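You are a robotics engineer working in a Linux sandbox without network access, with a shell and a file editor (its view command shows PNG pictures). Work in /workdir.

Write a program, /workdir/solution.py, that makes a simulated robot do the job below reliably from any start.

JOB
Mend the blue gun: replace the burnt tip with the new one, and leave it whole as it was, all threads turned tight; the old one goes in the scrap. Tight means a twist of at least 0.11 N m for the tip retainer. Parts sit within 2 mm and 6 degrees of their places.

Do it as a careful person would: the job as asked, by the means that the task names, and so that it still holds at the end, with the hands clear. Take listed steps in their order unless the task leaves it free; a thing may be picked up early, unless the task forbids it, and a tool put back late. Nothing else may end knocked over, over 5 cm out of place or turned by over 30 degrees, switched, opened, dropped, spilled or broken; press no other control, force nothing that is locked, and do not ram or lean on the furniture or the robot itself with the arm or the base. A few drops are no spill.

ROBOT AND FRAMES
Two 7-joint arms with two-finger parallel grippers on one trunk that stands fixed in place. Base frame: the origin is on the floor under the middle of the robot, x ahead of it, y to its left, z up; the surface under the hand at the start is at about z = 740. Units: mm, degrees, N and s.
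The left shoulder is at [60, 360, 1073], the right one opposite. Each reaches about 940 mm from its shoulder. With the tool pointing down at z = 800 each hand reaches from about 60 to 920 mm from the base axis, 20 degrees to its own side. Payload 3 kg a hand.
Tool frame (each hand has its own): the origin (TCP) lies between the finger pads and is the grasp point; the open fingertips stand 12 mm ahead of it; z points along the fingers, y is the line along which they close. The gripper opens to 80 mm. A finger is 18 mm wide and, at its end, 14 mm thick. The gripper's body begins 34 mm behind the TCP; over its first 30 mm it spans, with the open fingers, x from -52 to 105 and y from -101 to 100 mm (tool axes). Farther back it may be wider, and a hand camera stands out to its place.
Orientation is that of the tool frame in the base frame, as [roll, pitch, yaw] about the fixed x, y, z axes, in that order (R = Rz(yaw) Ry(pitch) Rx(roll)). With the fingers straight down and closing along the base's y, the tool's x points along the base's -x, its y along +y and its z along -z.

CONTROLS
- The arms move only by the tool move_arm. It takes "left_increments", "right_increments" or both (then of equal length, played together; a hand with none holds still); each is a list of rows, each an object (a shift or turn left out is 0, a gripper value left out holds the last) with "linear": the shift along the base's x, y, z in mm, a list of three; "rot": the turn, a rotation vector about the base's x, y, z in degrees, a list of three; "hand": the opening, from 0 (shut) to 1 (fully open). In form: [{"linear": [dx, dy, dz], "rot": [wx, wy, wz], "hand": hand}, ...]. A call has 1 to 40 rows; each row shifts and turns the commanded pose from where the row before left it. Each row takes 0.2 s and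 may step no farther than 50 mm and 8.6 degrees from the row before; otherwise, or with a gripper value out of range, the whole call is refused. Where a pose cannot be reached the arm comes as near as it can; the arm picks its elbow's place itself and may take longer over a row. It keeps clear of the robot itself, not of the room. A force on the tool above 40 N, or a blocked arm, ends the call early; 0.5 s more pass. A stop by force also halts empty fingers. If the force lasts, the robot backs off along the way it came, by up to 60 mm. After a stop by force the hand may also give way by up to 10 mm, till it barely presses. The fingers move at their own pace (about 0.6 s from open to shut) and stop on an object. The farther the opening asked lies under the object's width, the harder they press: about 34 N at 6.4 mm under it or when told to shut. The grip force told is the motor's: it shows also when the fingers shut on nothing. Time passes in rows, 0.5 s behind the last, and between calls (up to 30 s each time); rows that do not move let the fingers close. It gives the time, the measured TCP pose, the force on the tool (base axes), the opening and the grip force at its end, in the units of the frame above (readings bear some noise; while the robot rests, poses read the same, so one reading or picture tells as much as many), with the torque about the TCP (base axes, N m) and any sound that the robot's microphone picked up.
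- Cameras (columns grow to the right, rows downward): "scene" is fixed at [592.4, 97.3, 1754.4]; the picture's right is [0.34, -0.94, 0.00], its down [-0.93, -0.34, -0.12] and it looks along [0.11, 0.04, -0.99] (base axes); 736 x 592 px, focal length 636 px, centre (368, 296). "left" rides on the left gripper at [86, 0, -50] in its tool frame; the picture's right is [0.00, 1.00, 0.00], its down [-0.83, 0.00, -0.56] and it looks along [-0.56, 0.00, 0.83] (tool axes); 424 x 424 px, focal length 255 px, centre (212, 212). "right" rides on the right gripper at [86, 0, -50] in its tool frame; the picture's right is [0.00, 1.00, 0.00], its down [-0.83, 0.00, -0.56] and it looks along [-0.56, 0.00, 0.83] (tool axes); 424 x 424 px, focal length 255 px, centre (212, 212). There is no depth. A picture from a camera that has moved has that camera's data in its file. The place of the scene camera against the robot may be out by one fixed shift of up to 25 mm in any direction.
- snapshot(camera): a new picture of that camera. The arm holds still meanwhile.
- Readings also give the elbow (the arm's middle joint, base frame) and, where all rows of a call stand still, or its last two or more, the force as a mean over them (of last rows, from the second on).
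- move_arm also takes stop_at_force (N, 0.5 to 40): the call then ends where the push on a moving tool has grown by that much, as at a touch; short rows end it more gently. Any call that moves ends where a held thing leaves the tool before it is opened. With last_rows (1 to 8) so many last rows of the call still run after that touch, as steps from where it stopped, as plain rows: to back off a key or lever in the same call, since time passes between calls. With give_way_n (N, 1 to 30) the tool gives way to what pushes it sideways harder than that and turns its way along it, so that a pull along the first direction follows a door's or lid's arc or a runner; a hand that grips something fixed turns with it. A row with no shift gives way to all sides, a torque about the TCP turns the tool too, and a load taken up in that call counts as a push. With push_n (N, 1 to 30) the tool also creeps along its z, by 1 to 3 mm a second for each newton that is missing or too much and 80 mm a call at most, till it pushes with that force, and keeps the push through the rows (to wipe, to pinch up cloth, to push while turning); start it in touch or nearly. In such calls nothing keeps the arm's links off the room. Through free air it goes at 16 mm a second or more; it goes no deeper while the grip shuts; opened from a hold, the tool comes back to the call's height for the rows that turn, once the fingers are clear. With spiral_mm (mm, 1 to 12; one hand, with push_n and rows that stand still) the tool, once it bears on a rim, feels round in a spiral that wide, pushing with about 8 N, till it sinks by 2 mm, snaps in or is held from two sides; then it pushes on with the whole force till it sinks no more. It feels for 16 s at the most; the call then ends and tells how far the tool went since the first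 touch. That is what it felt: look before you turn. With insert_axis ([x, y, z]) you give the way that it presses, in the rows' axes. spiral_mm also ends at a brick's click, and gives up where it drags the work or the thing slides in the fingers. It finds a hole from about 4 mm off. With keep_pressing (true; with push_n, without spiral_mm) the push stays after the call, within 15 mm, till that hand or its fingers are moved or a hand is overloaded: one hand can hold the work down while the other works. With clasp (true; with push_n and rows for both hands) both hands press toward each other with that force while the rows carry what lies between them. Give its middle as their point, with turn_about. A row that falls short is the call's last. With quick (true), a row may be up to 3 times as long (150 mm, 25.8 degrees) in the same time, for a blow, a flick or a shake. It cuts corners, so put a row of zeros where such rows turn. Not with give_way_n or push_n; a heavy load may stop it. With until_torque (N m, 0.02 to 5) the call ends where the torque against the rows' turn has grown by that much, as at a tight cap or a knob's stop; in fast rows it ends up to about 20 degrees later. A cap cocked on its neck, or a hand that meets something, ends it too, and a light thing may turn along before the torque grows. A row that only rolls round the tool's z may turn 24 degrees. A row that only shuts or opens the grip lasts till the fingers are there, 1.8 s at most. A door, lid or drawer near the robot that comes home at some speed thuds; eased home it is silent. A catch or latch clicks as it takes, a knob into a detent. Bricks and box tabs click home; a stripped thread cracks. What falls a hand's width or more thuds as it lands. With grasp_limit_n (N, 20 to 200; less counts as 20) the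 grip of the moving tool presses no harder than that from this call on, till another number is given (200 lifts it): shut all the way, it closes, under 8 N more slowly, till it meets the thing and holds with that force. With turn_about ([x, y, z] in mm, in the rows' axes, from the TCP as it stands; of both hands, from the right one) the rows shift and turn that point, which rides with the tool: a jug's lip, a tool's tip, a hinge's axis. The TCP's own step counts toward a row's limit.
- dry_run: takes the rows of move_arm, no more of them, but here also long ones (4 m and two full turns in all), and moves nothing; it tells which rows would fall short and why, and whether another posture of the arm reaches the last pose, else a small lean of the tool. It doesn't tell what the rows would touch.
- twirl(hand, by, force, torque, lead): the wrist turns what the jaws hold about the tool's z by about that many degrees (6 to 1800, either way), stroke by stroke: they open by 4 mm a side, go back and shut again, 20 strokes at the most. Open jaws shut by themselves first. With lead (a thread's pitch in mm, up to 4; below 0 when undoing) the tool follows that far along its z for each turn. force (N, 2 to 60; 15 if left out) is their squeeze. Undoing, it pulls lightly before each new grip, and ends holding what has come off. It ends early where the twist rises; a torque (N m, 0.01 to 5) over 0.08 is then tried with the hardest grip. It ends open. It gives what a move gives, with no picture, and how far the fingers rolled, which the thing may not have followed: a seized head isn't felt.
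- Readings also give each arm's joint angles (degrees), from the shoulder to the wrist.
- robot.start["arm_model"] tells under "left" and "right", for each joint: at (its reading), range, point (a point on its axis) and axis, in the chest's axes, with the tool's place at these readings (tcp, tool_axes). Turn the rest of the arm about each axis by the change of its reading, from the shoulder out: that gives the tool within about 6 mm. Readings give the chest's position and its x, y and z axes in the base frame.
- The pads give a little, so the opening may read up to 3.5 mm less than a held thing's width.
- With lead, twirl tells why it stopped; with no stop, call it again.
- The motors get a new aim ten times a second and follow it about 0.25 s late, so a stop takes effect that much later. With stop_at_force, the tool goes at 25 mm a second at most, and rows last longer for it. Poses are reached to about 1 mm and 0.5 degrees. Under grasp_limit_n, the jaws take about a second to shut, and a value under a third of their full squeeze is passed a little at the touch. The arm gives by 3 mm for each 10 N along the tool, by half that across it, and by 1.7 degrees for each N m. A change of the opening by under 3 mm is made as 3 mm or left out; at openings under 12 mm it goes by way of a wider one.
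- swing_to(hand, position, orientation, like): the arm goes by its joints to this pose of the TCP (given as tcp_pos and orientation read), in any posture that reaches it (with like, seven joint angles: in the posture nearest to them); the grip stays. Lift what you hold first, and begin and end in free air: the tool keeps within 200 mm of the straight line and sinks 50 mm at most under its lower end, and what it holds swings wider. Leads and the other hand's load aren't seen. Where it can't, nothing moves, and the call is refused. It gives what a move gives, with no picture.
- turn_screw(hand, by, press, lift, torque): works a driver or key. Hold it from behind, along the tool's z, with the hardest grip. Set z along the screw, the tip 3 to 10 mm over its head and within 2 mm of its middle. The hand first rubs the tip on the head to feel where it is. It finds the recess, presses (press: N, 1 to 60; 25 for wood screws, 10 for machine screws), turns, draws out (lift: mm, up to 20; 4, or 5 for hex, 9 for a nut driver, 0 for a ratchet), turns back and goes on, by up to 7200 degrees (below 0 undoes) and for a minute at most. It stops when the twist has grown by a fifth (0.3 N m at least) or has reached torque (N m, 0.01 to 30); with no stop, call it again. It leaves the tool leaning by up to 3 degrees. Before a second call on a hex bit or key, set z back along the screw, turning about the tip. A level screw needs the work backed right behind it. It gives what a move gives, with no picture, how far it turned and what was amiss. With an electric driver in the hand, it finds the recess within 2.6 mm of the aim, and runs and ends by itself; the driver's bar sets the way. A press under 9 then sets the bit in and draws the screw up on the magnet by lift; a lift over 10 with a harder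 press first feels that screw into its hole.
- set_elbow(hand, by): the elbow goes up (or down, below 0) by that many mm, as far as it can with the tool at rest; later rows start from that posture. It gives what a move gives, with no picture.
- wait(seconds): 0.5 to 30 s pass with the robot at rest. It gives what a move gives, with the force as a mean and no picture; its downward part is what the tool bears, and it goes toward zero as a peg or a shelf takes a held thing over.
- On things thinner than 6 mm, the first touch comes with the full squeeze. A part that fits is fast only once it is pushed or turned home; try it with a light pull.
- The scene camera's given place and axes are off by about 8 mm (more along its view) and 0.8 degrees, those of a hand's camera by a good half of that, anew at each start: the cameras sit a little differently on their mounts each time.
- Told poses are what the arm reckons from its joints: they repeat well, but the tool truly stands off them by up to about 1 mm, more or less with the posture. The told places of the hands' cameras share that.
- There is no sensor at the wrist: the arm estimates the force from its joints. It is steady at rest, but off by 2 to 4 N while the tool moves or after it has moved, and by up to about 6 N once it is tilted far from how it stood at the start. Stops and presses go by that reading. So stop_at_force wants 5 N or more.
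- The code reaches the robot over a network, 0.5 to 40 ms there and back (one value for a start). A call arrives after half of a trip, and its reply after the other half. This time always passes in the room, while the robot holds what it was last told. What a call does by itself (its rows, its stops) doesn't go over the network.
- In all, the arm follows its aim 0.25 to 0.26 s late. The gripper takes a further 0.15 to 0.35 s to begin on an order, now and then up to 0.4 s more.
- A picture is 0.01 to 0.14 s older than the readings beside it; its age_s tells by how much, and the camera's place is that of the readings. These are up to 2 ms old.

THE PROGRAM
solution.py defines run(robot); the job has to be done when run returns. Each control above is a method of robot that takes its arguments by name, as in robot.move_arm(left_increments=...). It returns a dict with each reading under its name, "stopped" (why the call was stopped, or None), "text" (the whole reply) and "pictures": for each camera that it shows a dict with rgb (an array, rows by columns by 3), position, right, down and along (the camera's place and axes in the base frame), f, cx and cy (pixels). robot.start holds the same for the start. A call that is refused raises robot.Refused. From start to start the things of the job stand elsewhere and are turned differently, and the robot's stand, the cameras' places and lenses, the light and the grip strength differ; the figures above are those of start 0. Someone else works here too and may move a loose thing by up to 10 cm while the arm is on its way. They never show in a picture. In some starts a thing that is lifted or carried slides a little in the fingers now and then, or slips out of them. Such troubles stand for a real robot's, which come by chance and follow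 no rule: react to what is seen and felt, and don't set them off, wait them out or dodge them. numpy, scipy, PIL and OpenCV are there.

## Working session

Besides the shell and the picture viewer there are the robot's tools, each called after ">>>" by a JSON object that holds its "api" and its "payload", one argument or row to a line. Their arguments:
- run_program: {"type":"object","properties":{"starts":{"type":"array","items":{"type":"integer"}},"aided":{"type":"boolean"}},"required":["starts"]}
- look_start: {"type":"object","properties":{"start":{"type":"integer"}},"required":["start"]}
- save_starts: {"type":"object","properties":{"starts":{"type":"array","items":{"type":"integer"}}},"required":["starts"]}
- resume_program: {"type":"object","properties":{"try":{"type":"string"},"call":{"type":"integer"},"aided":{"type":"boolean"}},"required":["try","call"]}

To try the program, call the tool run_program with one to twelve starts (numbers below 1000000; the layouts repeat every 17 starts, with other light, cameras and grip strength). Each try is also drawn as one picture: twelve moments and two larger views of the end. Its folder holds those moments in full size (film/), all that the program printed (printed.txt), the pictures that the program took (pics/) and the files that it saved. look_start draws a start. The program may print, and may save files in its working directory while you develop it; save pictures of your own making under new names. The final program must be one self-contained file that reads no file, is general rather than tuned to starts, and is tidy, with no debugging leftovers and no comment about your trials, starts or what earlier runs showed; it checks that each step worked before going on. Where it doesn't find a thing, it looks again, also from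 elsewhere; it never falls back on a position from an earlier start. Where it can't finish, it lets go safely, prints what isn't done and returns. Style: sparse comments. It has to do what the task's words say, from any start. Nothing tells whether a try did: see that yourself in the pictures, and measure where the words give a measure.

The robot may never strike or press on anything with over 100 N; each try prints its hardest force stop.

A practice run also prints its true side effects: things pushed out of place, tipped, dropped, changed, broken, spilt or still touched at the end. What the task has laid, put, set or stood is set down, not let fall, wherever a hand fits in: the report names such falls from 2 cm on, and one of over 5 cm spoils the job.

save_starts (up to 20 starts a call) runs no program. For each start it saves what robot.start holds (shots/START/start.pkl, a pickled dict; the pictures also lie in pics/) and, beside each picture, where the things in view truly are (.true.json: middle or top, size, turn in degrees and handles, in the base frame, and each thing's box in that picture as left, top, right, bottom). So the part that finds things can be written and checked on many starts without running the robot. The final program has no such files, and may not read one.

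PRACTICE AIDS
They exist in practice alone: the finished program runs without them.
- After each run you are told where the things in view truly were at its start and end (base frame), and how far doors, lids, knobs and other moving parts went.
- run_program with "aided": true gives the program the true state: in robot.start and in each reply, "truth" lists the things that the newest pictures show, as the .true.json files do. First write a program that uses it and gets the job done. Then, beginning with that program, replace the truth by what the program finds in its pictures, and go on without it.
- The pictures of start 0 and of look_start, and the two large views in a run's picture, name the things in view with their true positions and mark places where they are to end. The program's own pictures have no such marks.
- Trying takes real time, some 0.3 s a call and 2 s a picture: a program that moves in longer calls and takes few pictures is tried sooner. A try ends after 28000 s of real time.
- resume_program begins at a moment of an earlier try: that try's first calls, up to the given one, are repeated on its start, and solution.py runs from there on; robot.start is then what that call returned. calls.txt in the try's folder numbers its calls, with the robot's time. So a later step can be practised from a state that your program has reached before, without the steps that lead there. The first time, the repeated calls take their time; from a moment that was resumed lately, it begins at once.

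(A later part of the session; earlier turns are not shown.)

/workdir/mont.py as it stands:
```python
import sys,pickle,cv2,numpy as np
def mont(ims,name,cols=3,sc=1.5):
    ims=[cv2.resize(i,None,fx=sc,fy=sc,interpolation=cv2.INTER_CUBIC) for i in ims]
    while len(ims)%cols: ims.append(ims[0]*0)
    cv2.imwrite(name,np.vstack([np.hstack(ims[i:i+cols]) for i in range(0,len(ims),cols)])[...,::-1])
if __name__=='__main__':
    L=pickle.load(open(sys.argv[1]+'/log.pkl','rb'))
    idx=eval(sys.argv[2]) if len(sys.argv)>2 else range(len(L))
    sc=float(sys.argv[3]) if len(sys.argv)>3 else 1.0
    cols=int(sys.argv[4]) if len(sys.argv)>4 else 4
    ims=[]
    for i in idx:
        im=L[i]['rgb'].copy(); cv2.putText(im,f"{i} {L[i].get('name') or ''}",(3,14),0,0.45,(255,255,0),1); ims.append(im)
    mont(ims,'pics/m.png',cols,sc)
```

View /workdir/pics/sv0.png

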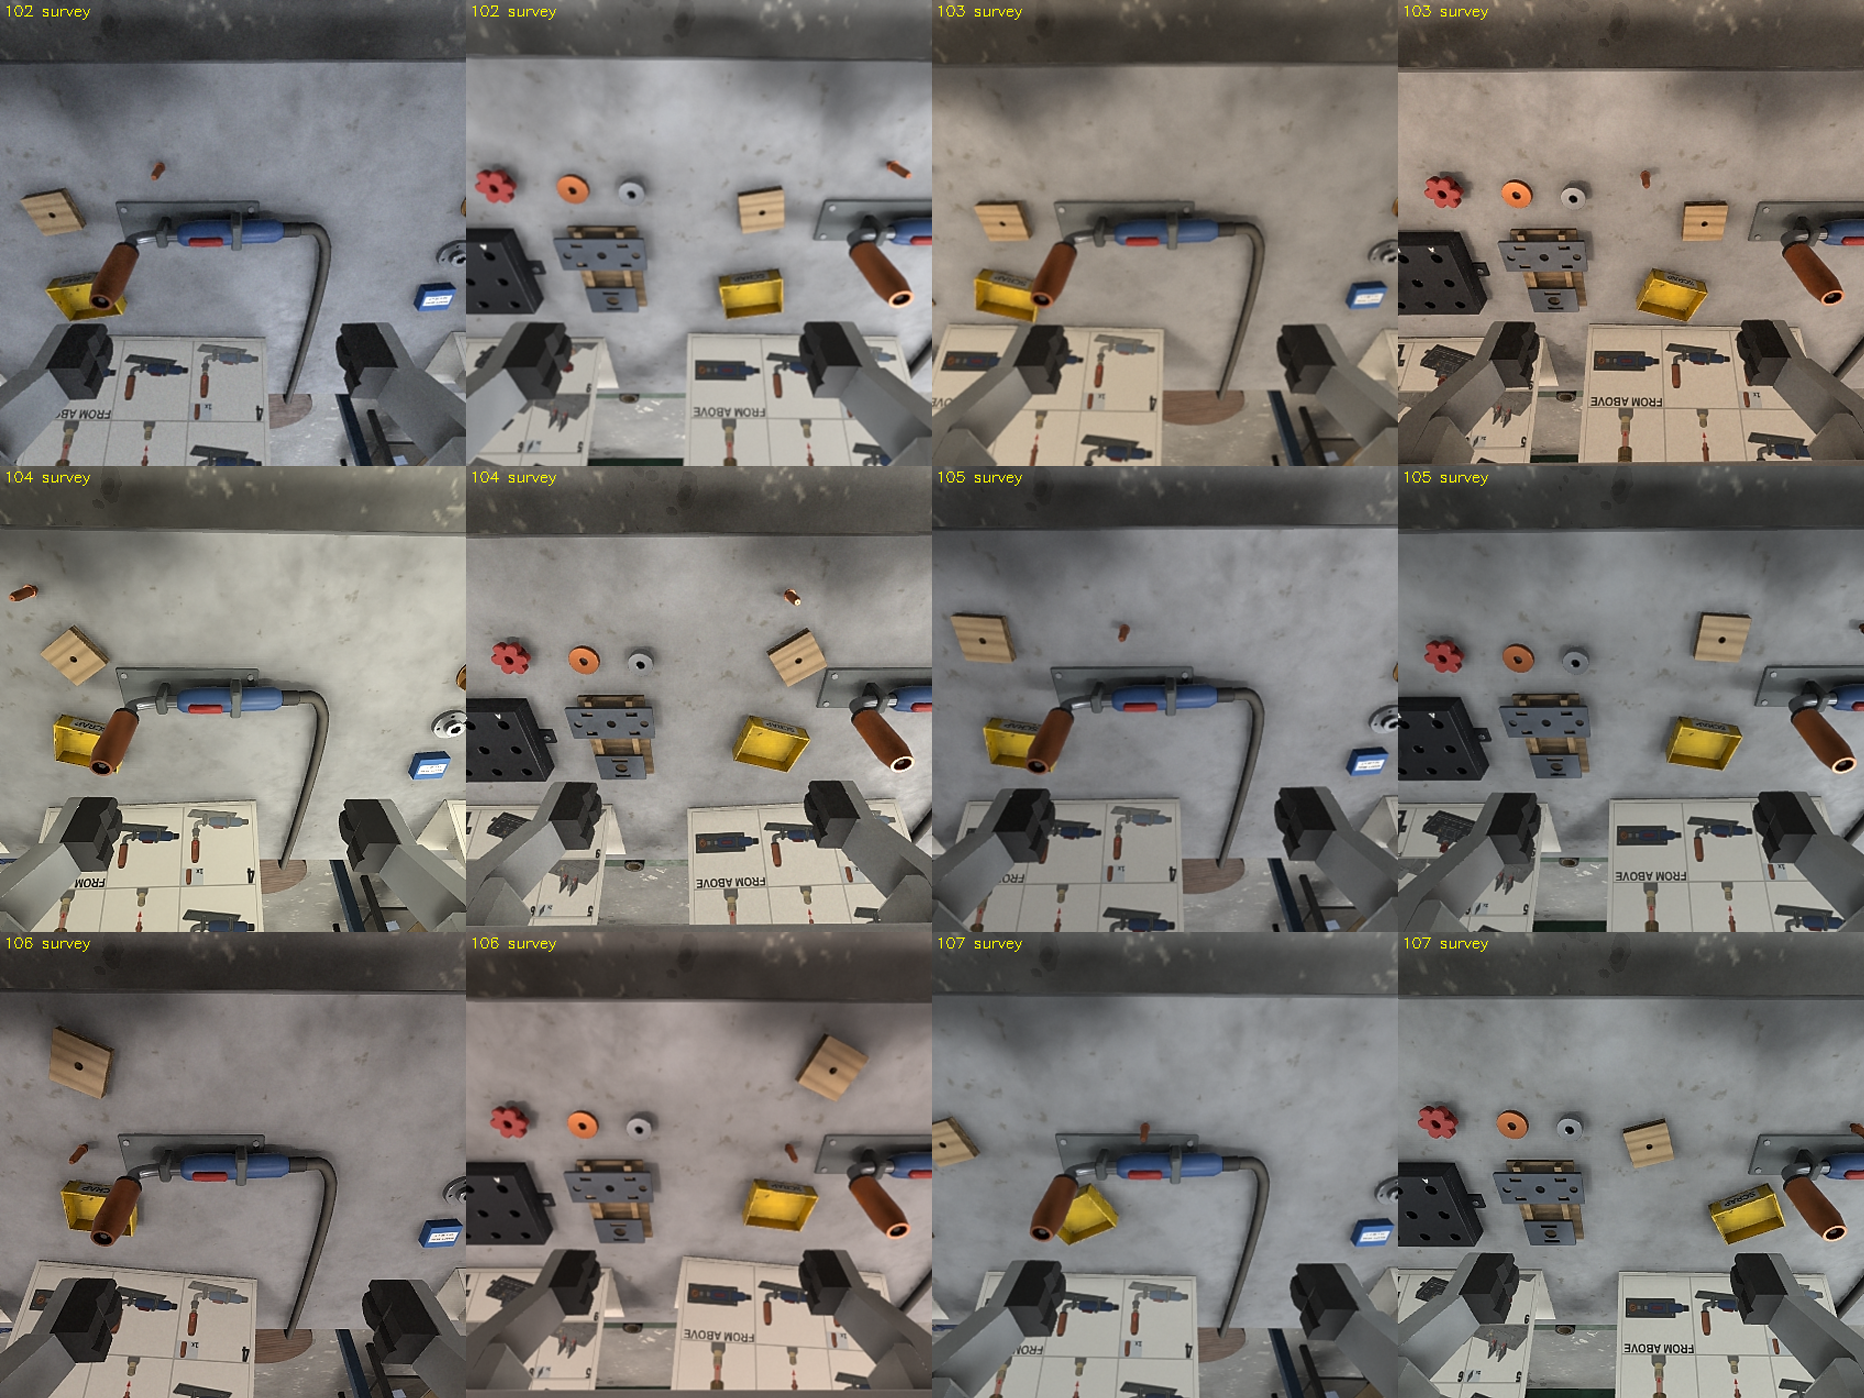

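View /workdir/start0/pics/000_scene.png

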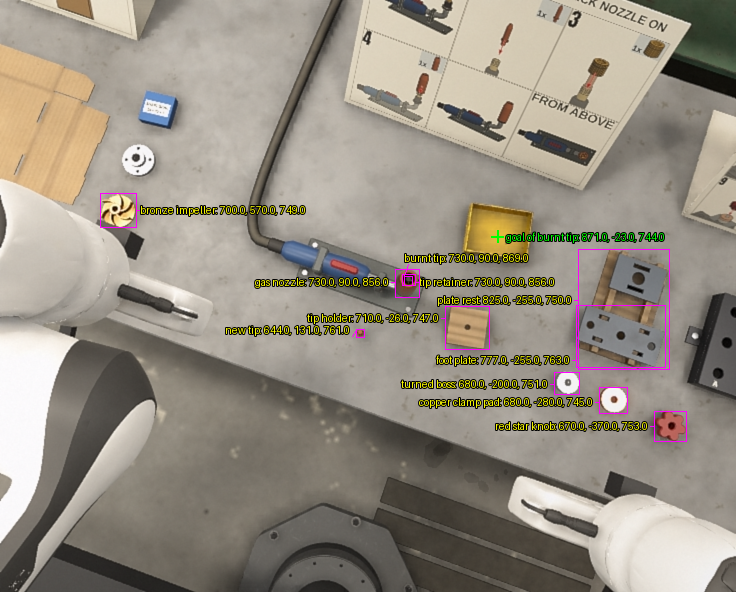

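```bash
cd /workdir && python3 - <<'E'
import pickle,cv2,numpy as np
from mont import mont
S=[102,103,104,105,106,107,109,110,112,114,115,117]
ims=[]
for s in S:
    L=pickle.load(open(f'runs/011_start{s}/log.pkl','rb'))
    for l in L[4:]:
        im=l['rgb'].copy(); cv2.putText(im,f"{s} {l['name']}",(3,14),0,0.45,(255,255,0),1); ims.append(im)
mont(ims,f'pics/sv0.png',5,0.9)
ims=[]
for s in S:
    L=pickle.load(open(f'runs/011_start{s}/log.pkl','rb'))
    for l in L[2:3]:
        im=l['rgb'].copy(); cv2.putText(im,f"{s} {l['name']}",(3,14),0,0.45,(255,255,0),1); ims.append(im)
mont(ims,f'pics/sv1.png',4,1.1)
E
```

```text
(no output)
```

View /workdir/pics/sv0.png

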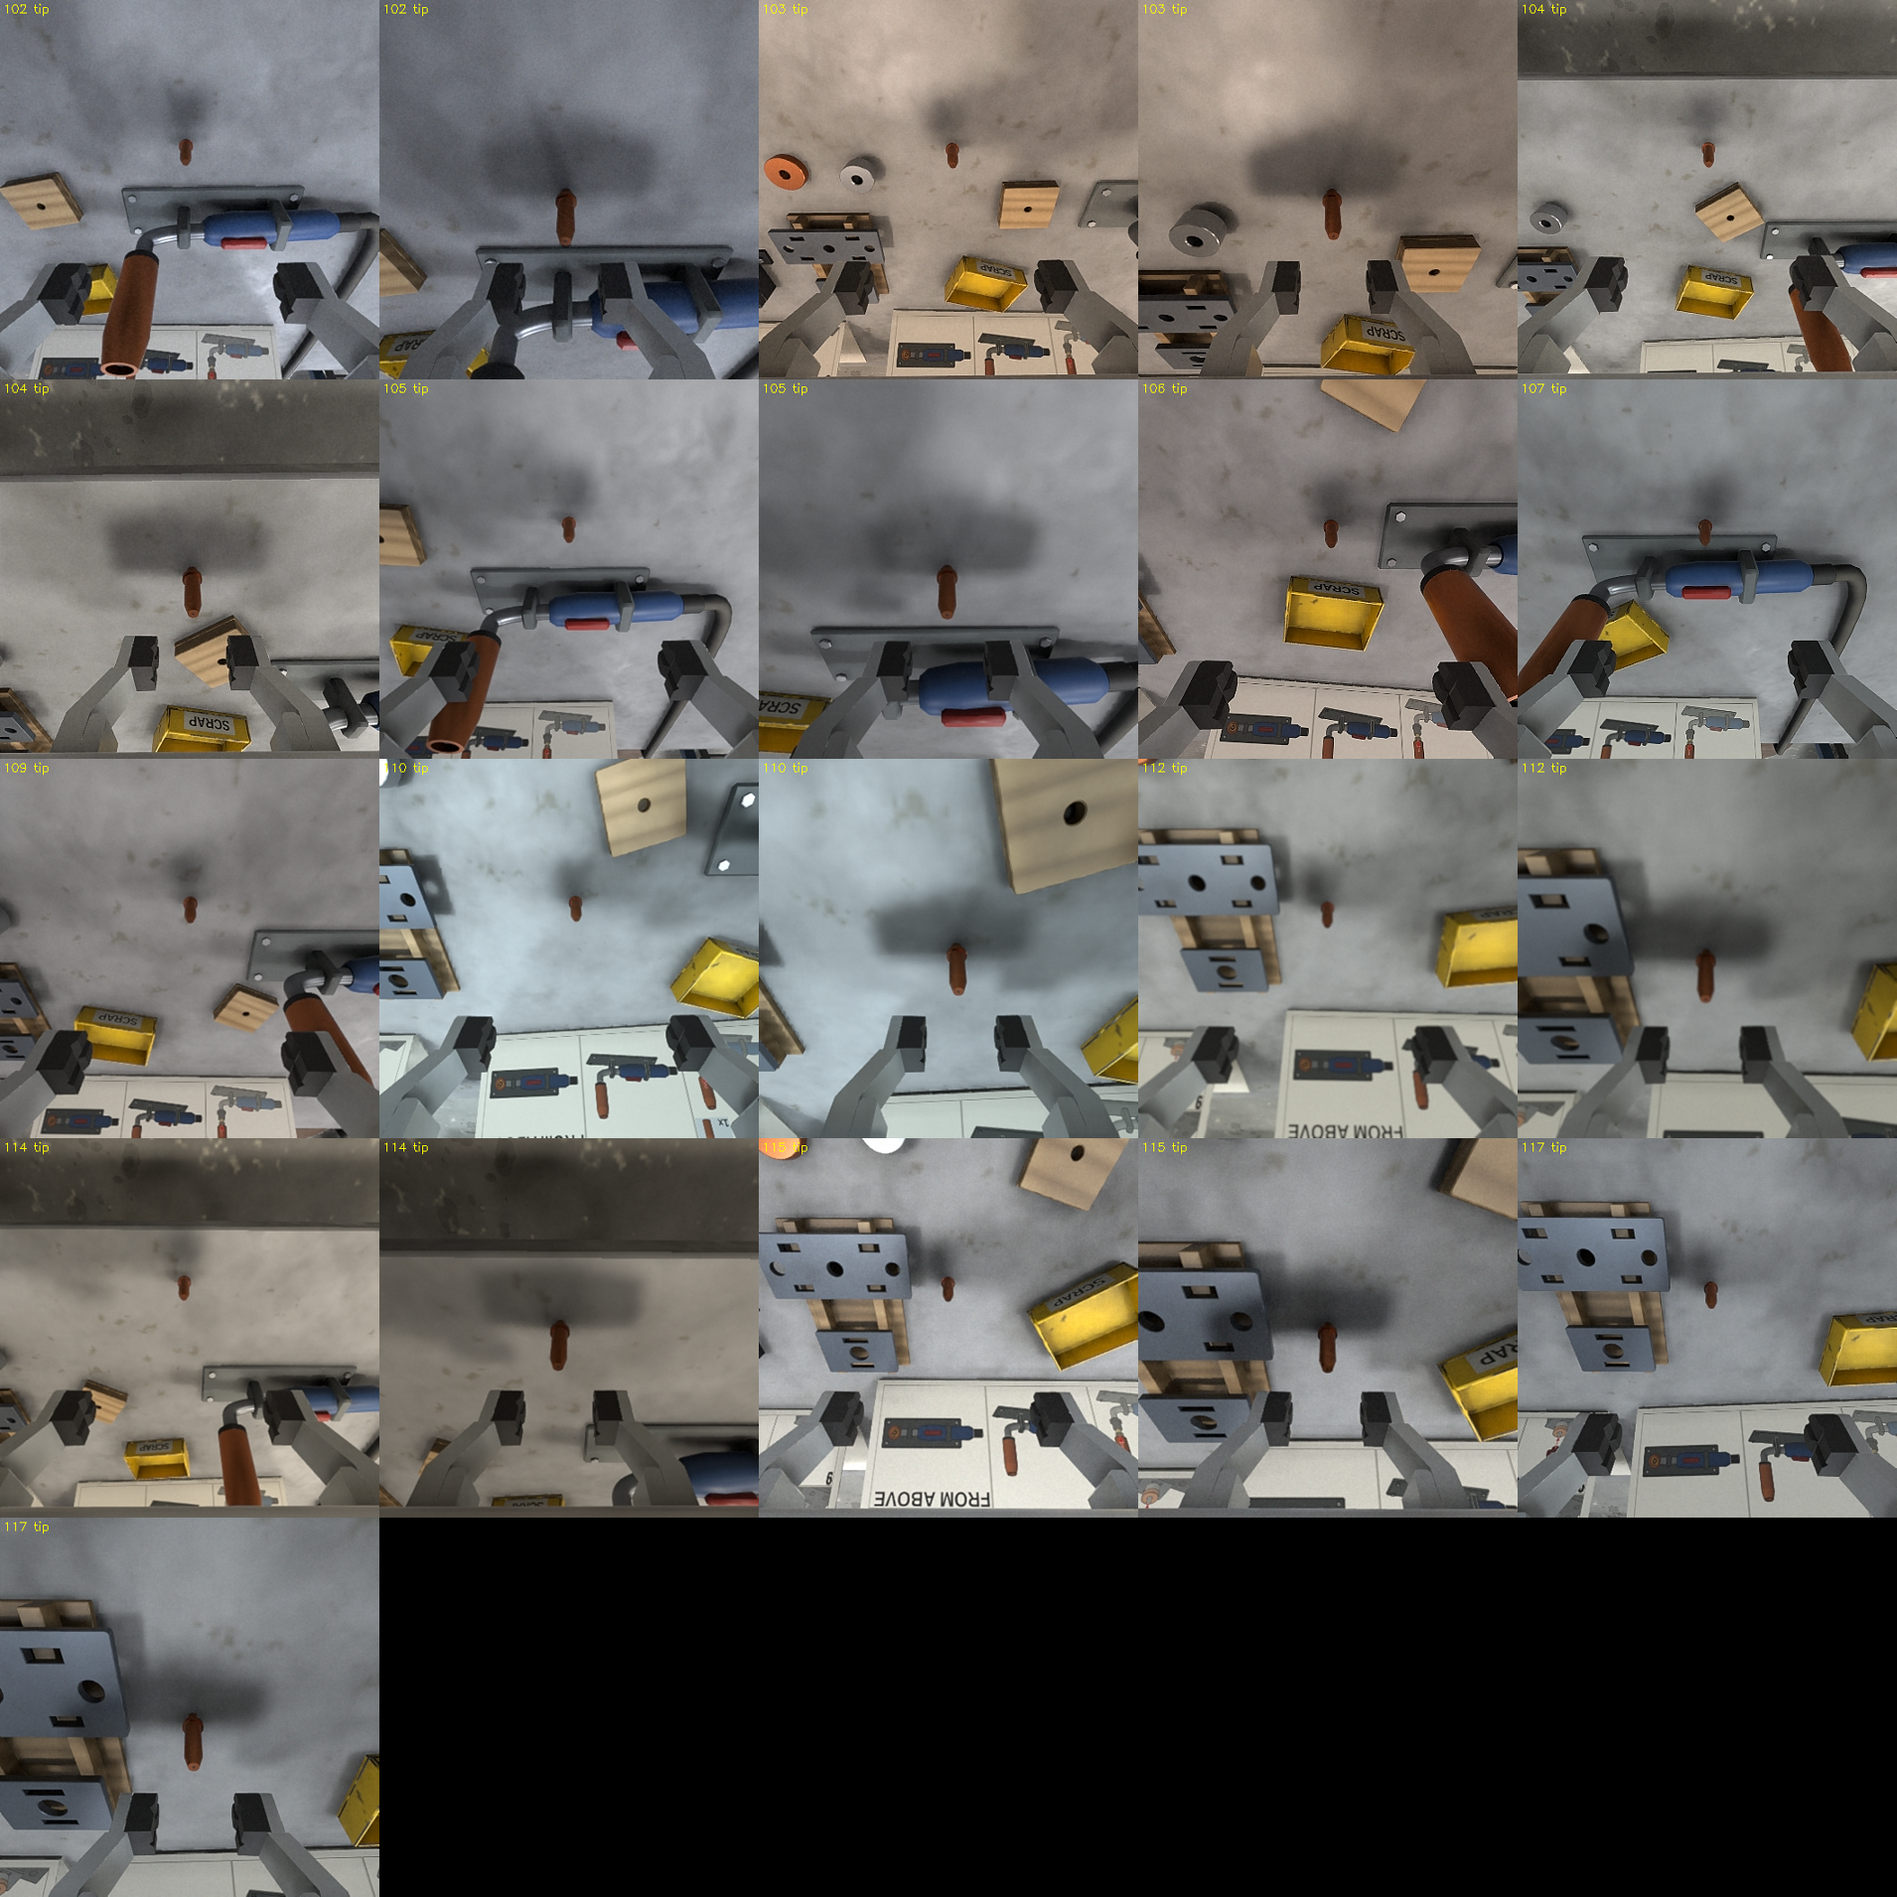

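View /workdir/pics/sv1.png

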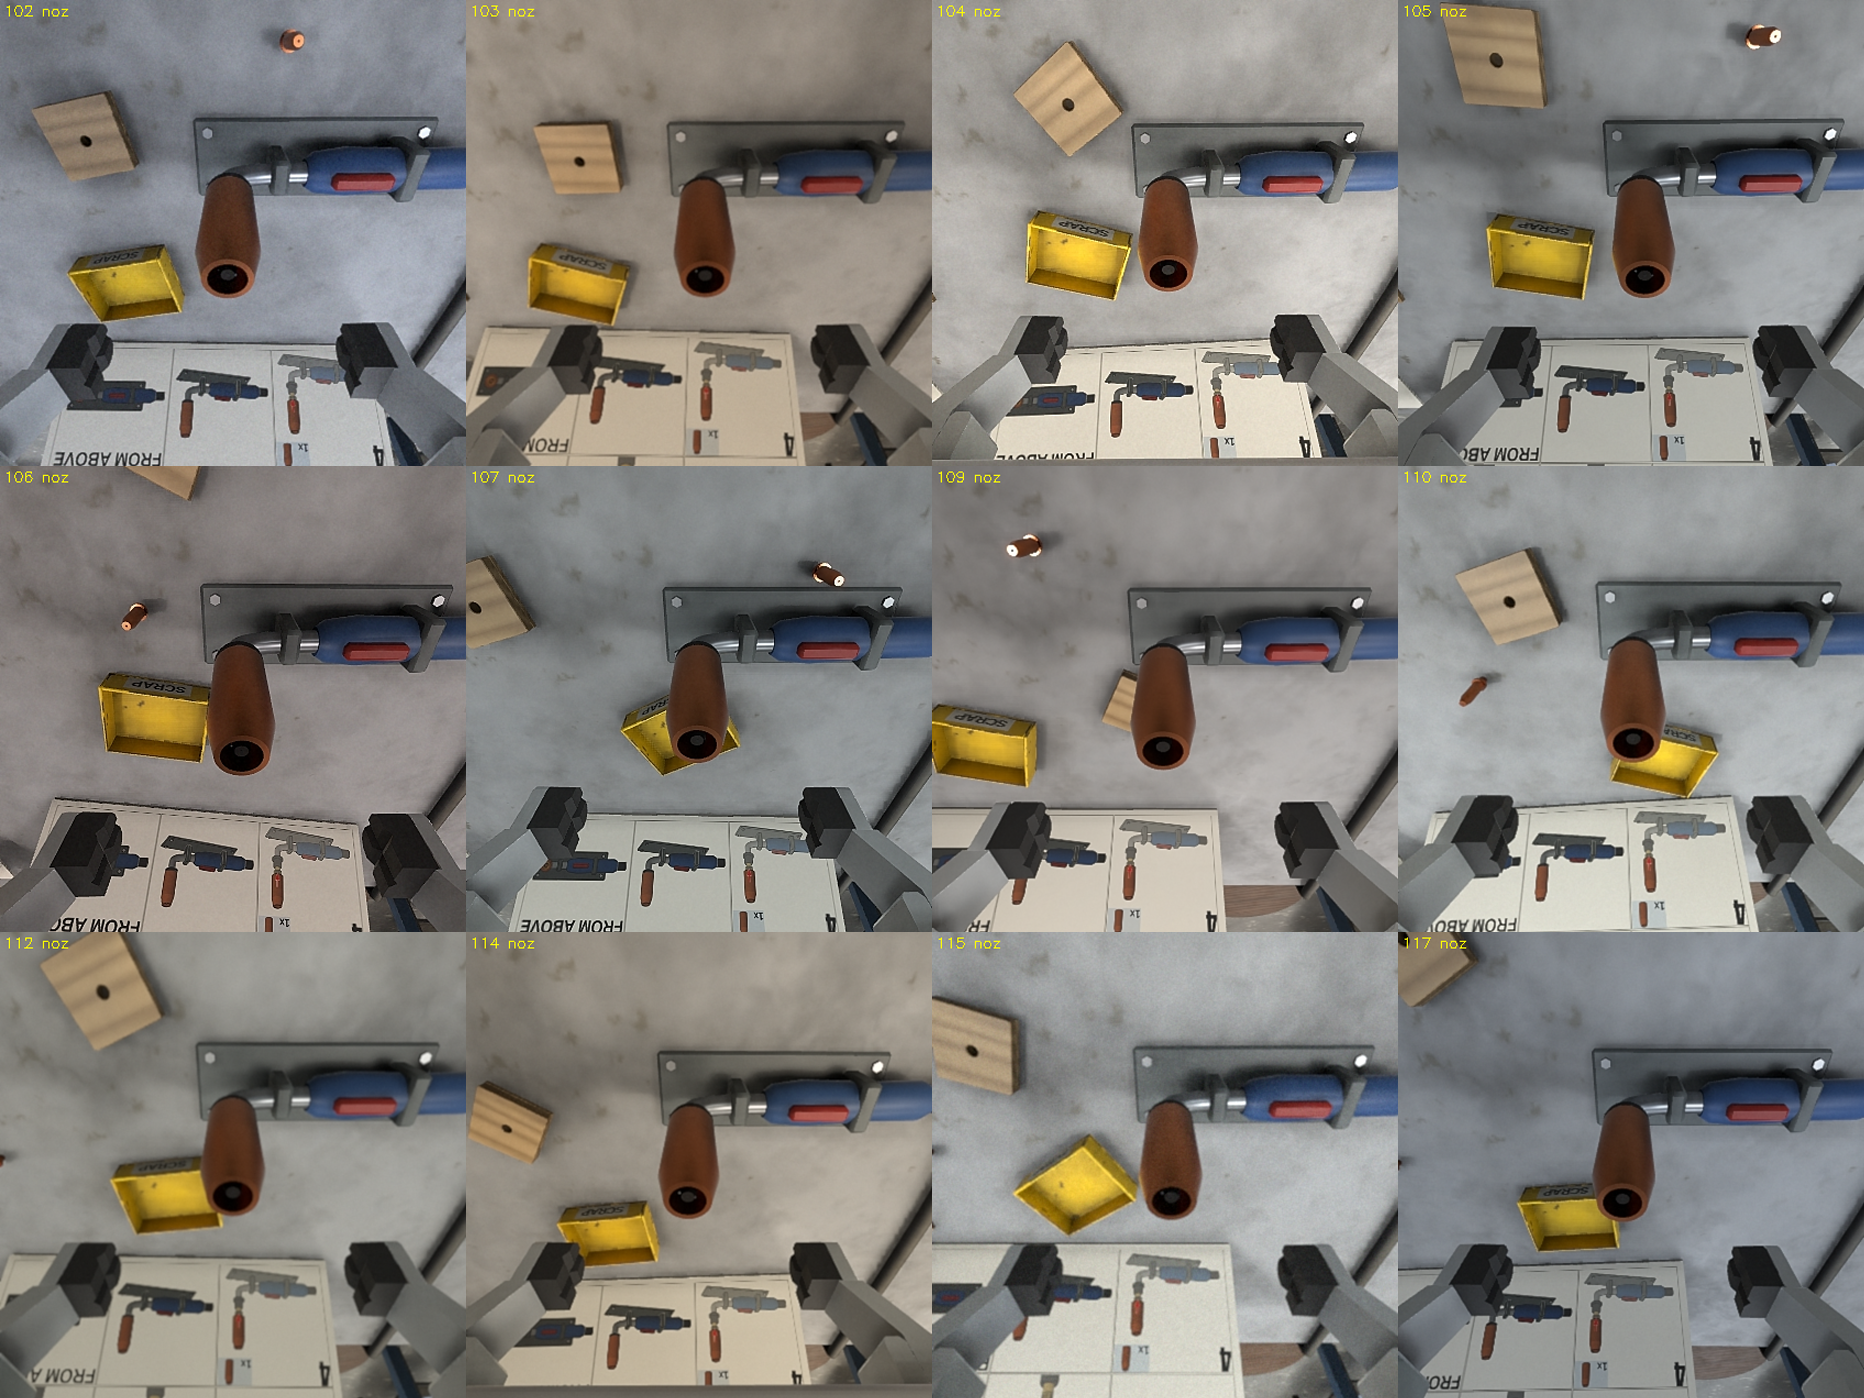

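```bash
cd /workdir && mkdir -p src && cat > t_cal.py <<'E'
import pickle,cv2,numpy as np,itertools,sys
from scipy.optimize import least_squares
from scipy.ndimage import map_coordinates
from scipy.spatial.transform import Rotation as Rot
from mont import mont
S=[102,103,104,105,106,107,109,110,112,114,115,117]
def told(l):
    R=l['R']; return R.T@(l['position']-l['p']), R.T@np.array([l['right'],l['down'],l['along']]).T
Z0,Z1,T=-3.,12.,9.
def pad_edges(w):
    # hexagon outline of the +y pad, seen from the camera
    h=w/2
    C=np.array([(9,h,Z1),(9,h+T,Z1),(9,h+T,Z0),(-9,h+T,Z0),(-9,h,Z0),(-9,h,Z1)])
    ts=[np.linspace(.15,.85,6),np.linspace(.1,.9,8),np.linspace(.1,.9,8),np.linspace(.15,.85,6),np.array([.05,.12,.88,.95]),np.array([.05,.12,.88,.95])]
    P=[];Q=[];I=[]
    for s in (1,-1):
        for i,t in enumerate(ts):
            a,b=C[i]*[1,s,1],C[(i+1)%6]*[1,s,1]
            P.append(a+t[:,None]*(b-a)); Q.append(P[-1]+0.1*s*(b-a)); I+= [i]*len(t)
    return np.vstack(P),np.vstack(Q),np.array(I)
def proj(P,c,A,l):
    q=(P-c)@A; return q[...,:2]/q[...,2:]*l['f']+[l['cx'],l['cy']]
def samp(im,uv): return map_coordinates(im,[uv[...,1]-.5,uv[...,0]-.5],order=1,mode='nearest')
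def calib(ls):
    c0,A0=told(ls[0]); ims=[]
    for l in ls:
        g=cv2.GaussianBlur(l['rgb'].astype(np.float32).mean(2),(0,0),0.8); ims.append(g)
    E=[pad_edges(l['w']) for l in ls]
    def mount(x): return c0+A0@x[:3],A0@Rot.from_rotvec(x[3:],degrees=True).as_matrix()
    def outline(x,k):
        c,A=mount(x); u=proj(E[k][0],c,A,ls[k]); t=proj(E[k][1],c,A,ls[k])-u
        return u,np.c_[t[:,1],-t[:,0]]/np.linalg.norm(t,axis=1)[:,None]
    g=np.arange(-14,14.1,0.7); G=np.array(list(itertools.product(g,g,np.arange(-14,14.1,1.4))))
    sc=0
    for k in range(len(ls)):
        _,n=outline(np.zeros(6),k); L=np.log(ims[k]+10)
        u=proj(E[k][0][None,::2],(c0+G@A0.T)[:,None],A0,ls[k]); n=n[::2]
        sc=sc+np.clip(samp(L,u+2*n)-samp(L,u-2*n),-.3,.6).mean(1)
    x=np.r_[G[sc.argmax()],0,0,0]
    for reach in (4,2.5,2):
        d=np.arange(-reach,reach+.01,.1); obs=[]
        for k in range(len(ls)):
            u,n=outline(x,k); q=u[:,None]+d[None,:,None]*n[:,None]
            gr=samp(ims[k],q+n[:,None]*.7)-samp(ims[k],q-n[:,None]*.7)
            j=gr.argmax(1); ok=(gr.max(1)>5)&(j>0)&(j<len(d)-1)
            obs.append((u+d[j,None]*n,n,ok))
        def res(x): return np.concatenate([((outline(x,k)[0]-o[0])*o[1]).sum(1)*o[2] for k,o in enumerate(obs)]+[x[3:]/0.45*1.0])
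        r=least_squares(res,x,loss='soft_l1',f_scale=0.5); x=r.x
    rs=r.fun[:-3].reshape(len(ls),-1)
    return x,mount(x),sc.max()/len(ls),[np.mean(rs[:,E[0][2]==i]).round(2) for i in range(6)],np.median(abs(rs)),[outline(x,k)[0] for k in range(len(ls))]
if __name__=='__main__':
    ims=[]
    for s in S:
        L=pickle.load(open(f'runs/011_start{s}/log.pkl','rb'))
        for k in range(len(L)):
            l=L[k]
            x,m,sc,rs,med,o=calib([l]); print(s,k,'L' if told(l)[0][2]>-50.8 else 'R',round(l['w']),x.round(2),round(sc,2),np.array(rs),med.round(2))
            if k==2:
                im=cv2.resize(l['rgb'],None,fx=4,fy=4,interpolation=cv2.INTER_CUBIC)
                for u in o[0]: cv2.circle(im,tuple((u*4).astype(int)),1,(255,0,0),-1)
                ims.append(np.hstack([im[1100:1600,100:560],im[1100:1600,1150:1610]]))
    mont(ims[:6],'pics/m.png',2,1)
E
python3 t_cal.py
```

```text
102 0 L 80 [ 2.95 -1.19  3.28  0.    0.08  0.16] 0.49 [ 0.73 -0.56  0.6  -0.28  0.47 -0.17] 0.51
102 1 R 80 [ 4.2  -0.6   5.79 -0.04  0.23  0.14] 0.47 [ 0.9  -0.41  0.64 -0.12  0.72  0.08] 0.55
102 2 L 80 [ 3.3  -1.53  3.66 -0.06 -0.04  0.14] 0.42 [ 0.84 -0.41  0.52 -0.11  0.51 -0.11] 0.49
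102 3 L 80 [ 2.67 -1.2   3.71  0.05  0.09  0.13] 0.54 [ 0.64 -0.65  0.72 -0.38  0.4  -0.22] 0.6
102 4 L 80 [ 3.16 -1.23  3.7   0.11  0.06  0.15] 0.49 [ 0.69 -0.57  0.7  -0.4   0.48 -0.2 ] 0.56
102 5 L 32 [ 2.26 -1.39  3.26  0.02  0.16 -0.03] 0.38 [ 0.25 -0.95  0.43 -0.06  0.31 -0.33] 0.32
103 0 L 80 [-3.15 -4.45 -4.08  0.02  0.09  0.16] 0.56 [ 0.71 -0.58  0.59 -0.23  0.63 -0.44] 0.51
103 1 R 80 [-2.74 -4.89 -9.42  0.04  0.08  0.36] 0.58 [ 0.44 -0.83  0.58 -0.32 -0.12 -0.27] 0.49
103 2 L 80 [-3.33 -4.08 -4.04  0.02  0.16  0.15] 0.56 [ 0.87 -0.54  0.59 -0.15  0.79 -0.22] 0.55
103 3 L 80 [-3.23 -4.32 -4.14 -0.08  0.    0.11] 0.42 [ 1.18 -0.46  0.35  0.    0.41 -0.43] 0.42
103 4 R 80 [-2.78 -5.21 -9.13  0.04  0.02  0.38] 0.48 [ 0.57 -0.86  0.71 -0.3   0.25 -0.18] 0.63
103 5 R 32 [-2.7  -5.08 -9.54  0.04  0.14  0.5 ] 0.55 [ 0.3  -1.24  1.31 -0.12  0.53 -0.18] 0.64
104 0 L 80 [ 0.04 -5.24  0.52  0.06  0.03 -0.29] 0.49 [ 0.56 -0.77  0.58 -0.42  0.13 -0.35] 0.55
104 1 R 80 [-1.63 -1.81 -6.24  0.06 -0.    0.33] 0.57 [ 0.63 -0.71  0.84 -0.25  0.23 -0.06] 0.58
104 2 R 80 [-1.91 -1.92 -5.75  0.05  0.04  0.29] 0.54 [ 0.7  -0.59  0.93 -0.24  0.45 -0.12] 0.55
104 3 R 80 [-1.54 -1.92 -5.88 -0.01 -0.06  0.2 ] 0.45 [ 0.98 -0.63  0.73 -0.15  0.41  0.05] 0.57
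104 4 R 80 [-1.61 -1.91 -6.03  0.07  0.14  0.48] 0.42 [ 0.81 -0.51  0.55 -0.15  0.09 -0.54] 0.4
104 5 R 32 [-1.48 -2.51 -6.26  0.14  0.08  0.3 ] 0.5 [ 0.2  -1.3   1.47 -0.24  0.24 -0.29] 0.61
105 0 L 80 [-0.59 -1.2   1.6   0.05  0.17  0.27] 0.54 [ 0.79 -0.73  0.73 -0.27  0.46 -0.27] 0.6
105 1 R 80 [-5.95 -4.32 -1.21  0.01  0.03  0.23] 0.53 [ 0.71 -0.59  0.62 -0.21  0.42 -0.36] 0.45
105 2 R 80 [-6.15 -4.61 -1.11 -0.04  0.04  0.32] 0.44 [ 0.66 -0.71  0.64 -0.29  0.15 -0.06] 0.51
105 3 R 80 [-5.85 -4.32 -0.9   0.02 -0.05  0.29] 0.53 [ 0.66 -0.65  0.79 -0.25  0.31 -0.11] 0.44
105 4 L 80 [ 0.03 -1.56  1.53 -0.03  0.01  0.11] 0.39 [ 0.88 -0.45  0.54 -0.2   0.29 -0.03] 0.43
105 5 L 32 [-0.48 -1.59  1.35  0.09  0.29  0.17] 0.41 [ 0.22 -1.01  1.35 -0.29  0.08 -0.41] 0.44
106 0 L 80 [-3.47 -5.49 10.78  0.39 -0.04 -0.27] 0.54 [ 0.25 -0.58  0.42 -0.52 -0.26 -0.4 ] 0.39
106 1 R 80 [-0.52 -3.63 -8.17  0.02  0.01 -0.04] 0.59 [ 0.86 -0.62  0.8  -0.21  0.7  -0.54] 0.69
106 2 L 80 [-3.35 -5.98 11.08  0.15  0.   -0.28] 0.49 [ 0.29 -0.44  0.32 -0.41 -0.24 -0.23] 0.29
106 3 L 80 [-3.6  -5.93 10.53  0.32  0.05 -0.35] 0.53 [ 0.26 -0.43  0.4  -0.56  0.04 -0.62] 0.33
106 4 L 80 [-3.62 -6.   10.89  0.21 -0.02 -0.29] 0.55 [ 0.26 -0.44  0.38 -0.51 -0.01 -0.48] 0.39
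107 0 L 80 [-4.66 -3.15  3.84  0.13 -0.36 -0.51] 0.48 [ 0.57 -0.61  0.68 -0.37  0.45 -0.19] 0.55
107 1 R 80 [ 2.19 -2.33 -1.71 -0.03 -0.06 -0.15] 0.54 [ 0.79 -0.55  0.56 -0.17  0.36 -0.22] 0.51
107 2 R 80 [ 1.86 -2.69 -1.55 -0.01 -0.1  -0.23] 0.47 [ 0.86 -0.55  0.52 -0.18  0.46 -0.19] 0.48
107 3 R 80 [ 2.24 -3.18 -1.32  0.02 -0.09 -0.12] 0.54 [ 0.67 -0.79  0.73 -0.37  0.28 -0.2 ] 0.62
107 4 R 80 [ 1.97 -2.41 -1.6  -0.02  0.03 -0.03] 0.5 [ 0.76 -0.7   0.55 -0.25  0.06 -0.11] 0.51
109 0 L 80 [ 0.56 -5.12  3.54  0.2   0.09  0.02] 0.51 [ 0.39 -0.5   0.49 -0.43  0.3  -0.37] 0.46
109 1 R 80 [ 0.97 -4.    8.19  0.   -0.24 -0.22] 0.52 [ 0.62 -0.42  0.5  -0.21  0.33 -0.13] 0.46
109 2 L 80 [ 0.3  -4.9   3.81  0.16  0.13  0.05] 0.5 [ 0.43 -0.54  0.56 -0.41  0.37 -0.3 ] 0.49
109 3 L 80 [ 0.35 -5.26  3.36  0.06  0.11  0.14] 0.47 [ 0.39 -0.5   0.37 -0.5  -0.12 -0.35] 0.42
109 4 R 80 [ 1.42 -4.1   8.17 -0.03 -0.22 -0.23] 0.49 [ 0.86 -0.44  0.61 -0.22  0.49 -0.03] 0.51
110 0 L 80 [-0.81 -2.38  5.51  0.1   0.03  0.01] 0.52 [ 0.78 -0.6   0.55 -0.4   0.43 -0.55] 0.52
110 1 R 80 [-5.95 -1.58 -2.94 -0.02  0.04  0.27] 0.55 [ 1.19 -0.84  0.55 -0.12  0.26 -0.41] 0.62
110 2 L 80 [-0.56 -2.46  5.57 -0.05  0.02 -0.14] 0.47 [ 0.88 -0.43  0.35 -0.11  0.37 -0.45] 0.39
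110 3 L 80 [-0.51 -2.56  5.87 -0.04  0.01  0.08] 0.46 [ 0.85 -0.39  0.3  -0.3   0.12 -0.63] 0.38
110 4 R 80 [-5.69 -1.47 -2.86 -0.04 -0.09  0.34] 0.51 [ 1.09 -0.56  0.69 -0.14  0.54 -0.28] 0.52
110 5 R 31 [-5.75 -1.71 -3.7  -0.03  0.04  0.34] 0.5 [ 0.55 -1.4   1.09 -0.03  0.79  0.  ] 0.9
112 0 L 80 [-0.25  3.94  3.24  0.07  0.03  0.14] 0.54 [ 1.51 -0.56  0.67 -0.21  0.86  0.12] 0.68
112 1 R 80 [ 1.06 -5.04 -1.58  0.17 -0.11  0.14] 0.53 [ 0.9  -0.37  0.64 -0.26  0.83 -0.24] 0.56
112 2 L 80 [-0.18  3.9   3.57  0.08  0.01  0.09] 0.53 [ 1.36 -0.59  0.72 -0.28  0.97 -0.11] 0.67
112 3 L 80 [0.09 4.18 3.1  0.05 0.09 0.32] 0.45 [ 1.26 -0.55  0.51 -0.24  0.49 -0.06] 0.61
112 4 R 80 [ 0.91 -5.36 -1.42 -0.1  -0.09  0.  ] 0.54 [ 1.2  -0.46  0.57 -0.1   0.62  0.35] 0.53
112 5 R 32 [ 1.08 -5.51 -1.14 -0.17  0.    0.05] 0.53 [ 0.72 -0.73  0.66  0.16  0.7  -0.12] 0.55
114 0 L 80 [ 0.89 -5.41 -7.57  0.   -0.02 -0.02] 0.52 [ 1.06 -0.55  0.62 -0.1   0.91  0.09] 0.6
114 1 R 80 [ 4.66  0.43 -4.31  0.04 -0.02  0.12] 0.53 [ 1.1  -0.64  0.77 -0.12  0.78 -0.07] 0.78
114 2 R 80 [ 4.62  0.15 -4.84  0.04  0.08  0.07] 0.54 [ 1.05 -0.61  0.75 -0.17  0.77 -0.19] 0.66
114 3 R 80 [ 4.5   0.41 -4.76  0.04 -0.04 -0.01] 0.45 [ 1.27 -0.69  0.65 -0.1   0.64 -0.37] 0.71
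114 4 R 80 [ 4.96  0.6  -4.7   0.08 -0.08  0.21] 0.51 [ 0.78 -0.51  0.76 -0.27  0.76 -0.  ] 0.61
114 5 R 32 [ 4.23 -0.06 -5.78  0.03  0.08  0.02] 0.52 [ 0.38 -1.36  1.29 -0.1   0.72 -0.19] 0.8
115 0 L 80 [-2.26  1.21 -1.08  0.02  0.04 -0.09] 0.59 [ 1.2  -0.54  0.65 -0.12  0.98  0.05] 0.73
115 1 R 80 [ 0.76 -0.1  -5.6   0.04 -0.06 -0.15] 0.6 [ 1.05 -0.67  0.74 -0.24  0.78 -0.49] 0.72
115 2 L 80 [-3.34  1.53 -0.55  0.18  0.52 -0.46] 0.58 [ 0.58 -0.28  0.58 -0.45  0.75 -0.32] 0.54
115 3 R 80 [-2.01  0.71 -0.76  0.07 -0.06  0.05] 0.49 [ 1.12 -0.7   0.6  -0.23  0.66 -0.36] 0.65
115 4 R 80 [ 0.68 -0.43 -5.08  0.07 -0.04 -0.18] 0.57 [ 0.97 -0.8   0.75 -0.25  0.56 -0.59] 0.72
115 5 R 32 [ 0.22 -0.95 -6.16  0.   -0.02 -0.17] 0.55 [ 0.48 -1.45  1.15 -0.04  0.75  0.03] 0.8
117 0 L 80 [ 3.85  1.   -0.81  0.05 -0.17 -0.38] 0.53 [ 0.99 -0.73  0.79 -0.22  0.52 -0.23] 0.64
117 1 R 80 [-2.57 -6.3   4.5   0.1  -0.05 -0.09] 0.5 [ 0.4  -0.43  0.64 -0.44  0.44 -0.37] 0.41
117 2 L 80 [ 3.82  0.97 -0.85  0.06 -0.12 -0.41] 0.54 [ 0.95 -0.71  0.73 -0.23  0.45 -0.47] 0.61
117 3 L 80 [ 4.11  1.01 -0.94  0.09 -0.13 -0.24] 0.57 [ 0.76 -0.79  0.85 -0.28  0.42 -0.3 ] 0.67
117 4 R 80 [-2.45 -6.72  4.09  0.2  -0.12 -0.02] 0.52 [ 0.59 -0.51  0.68 -0.37  0.31 -0.08] 0.47
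117 5 R 32 [-2.77 -6.54  4.67  0.04  0.03 -0.01] 0.49 [ 0.2  -0.84  1.32 -0.26  0.13 -0.7 ] 0.38
```

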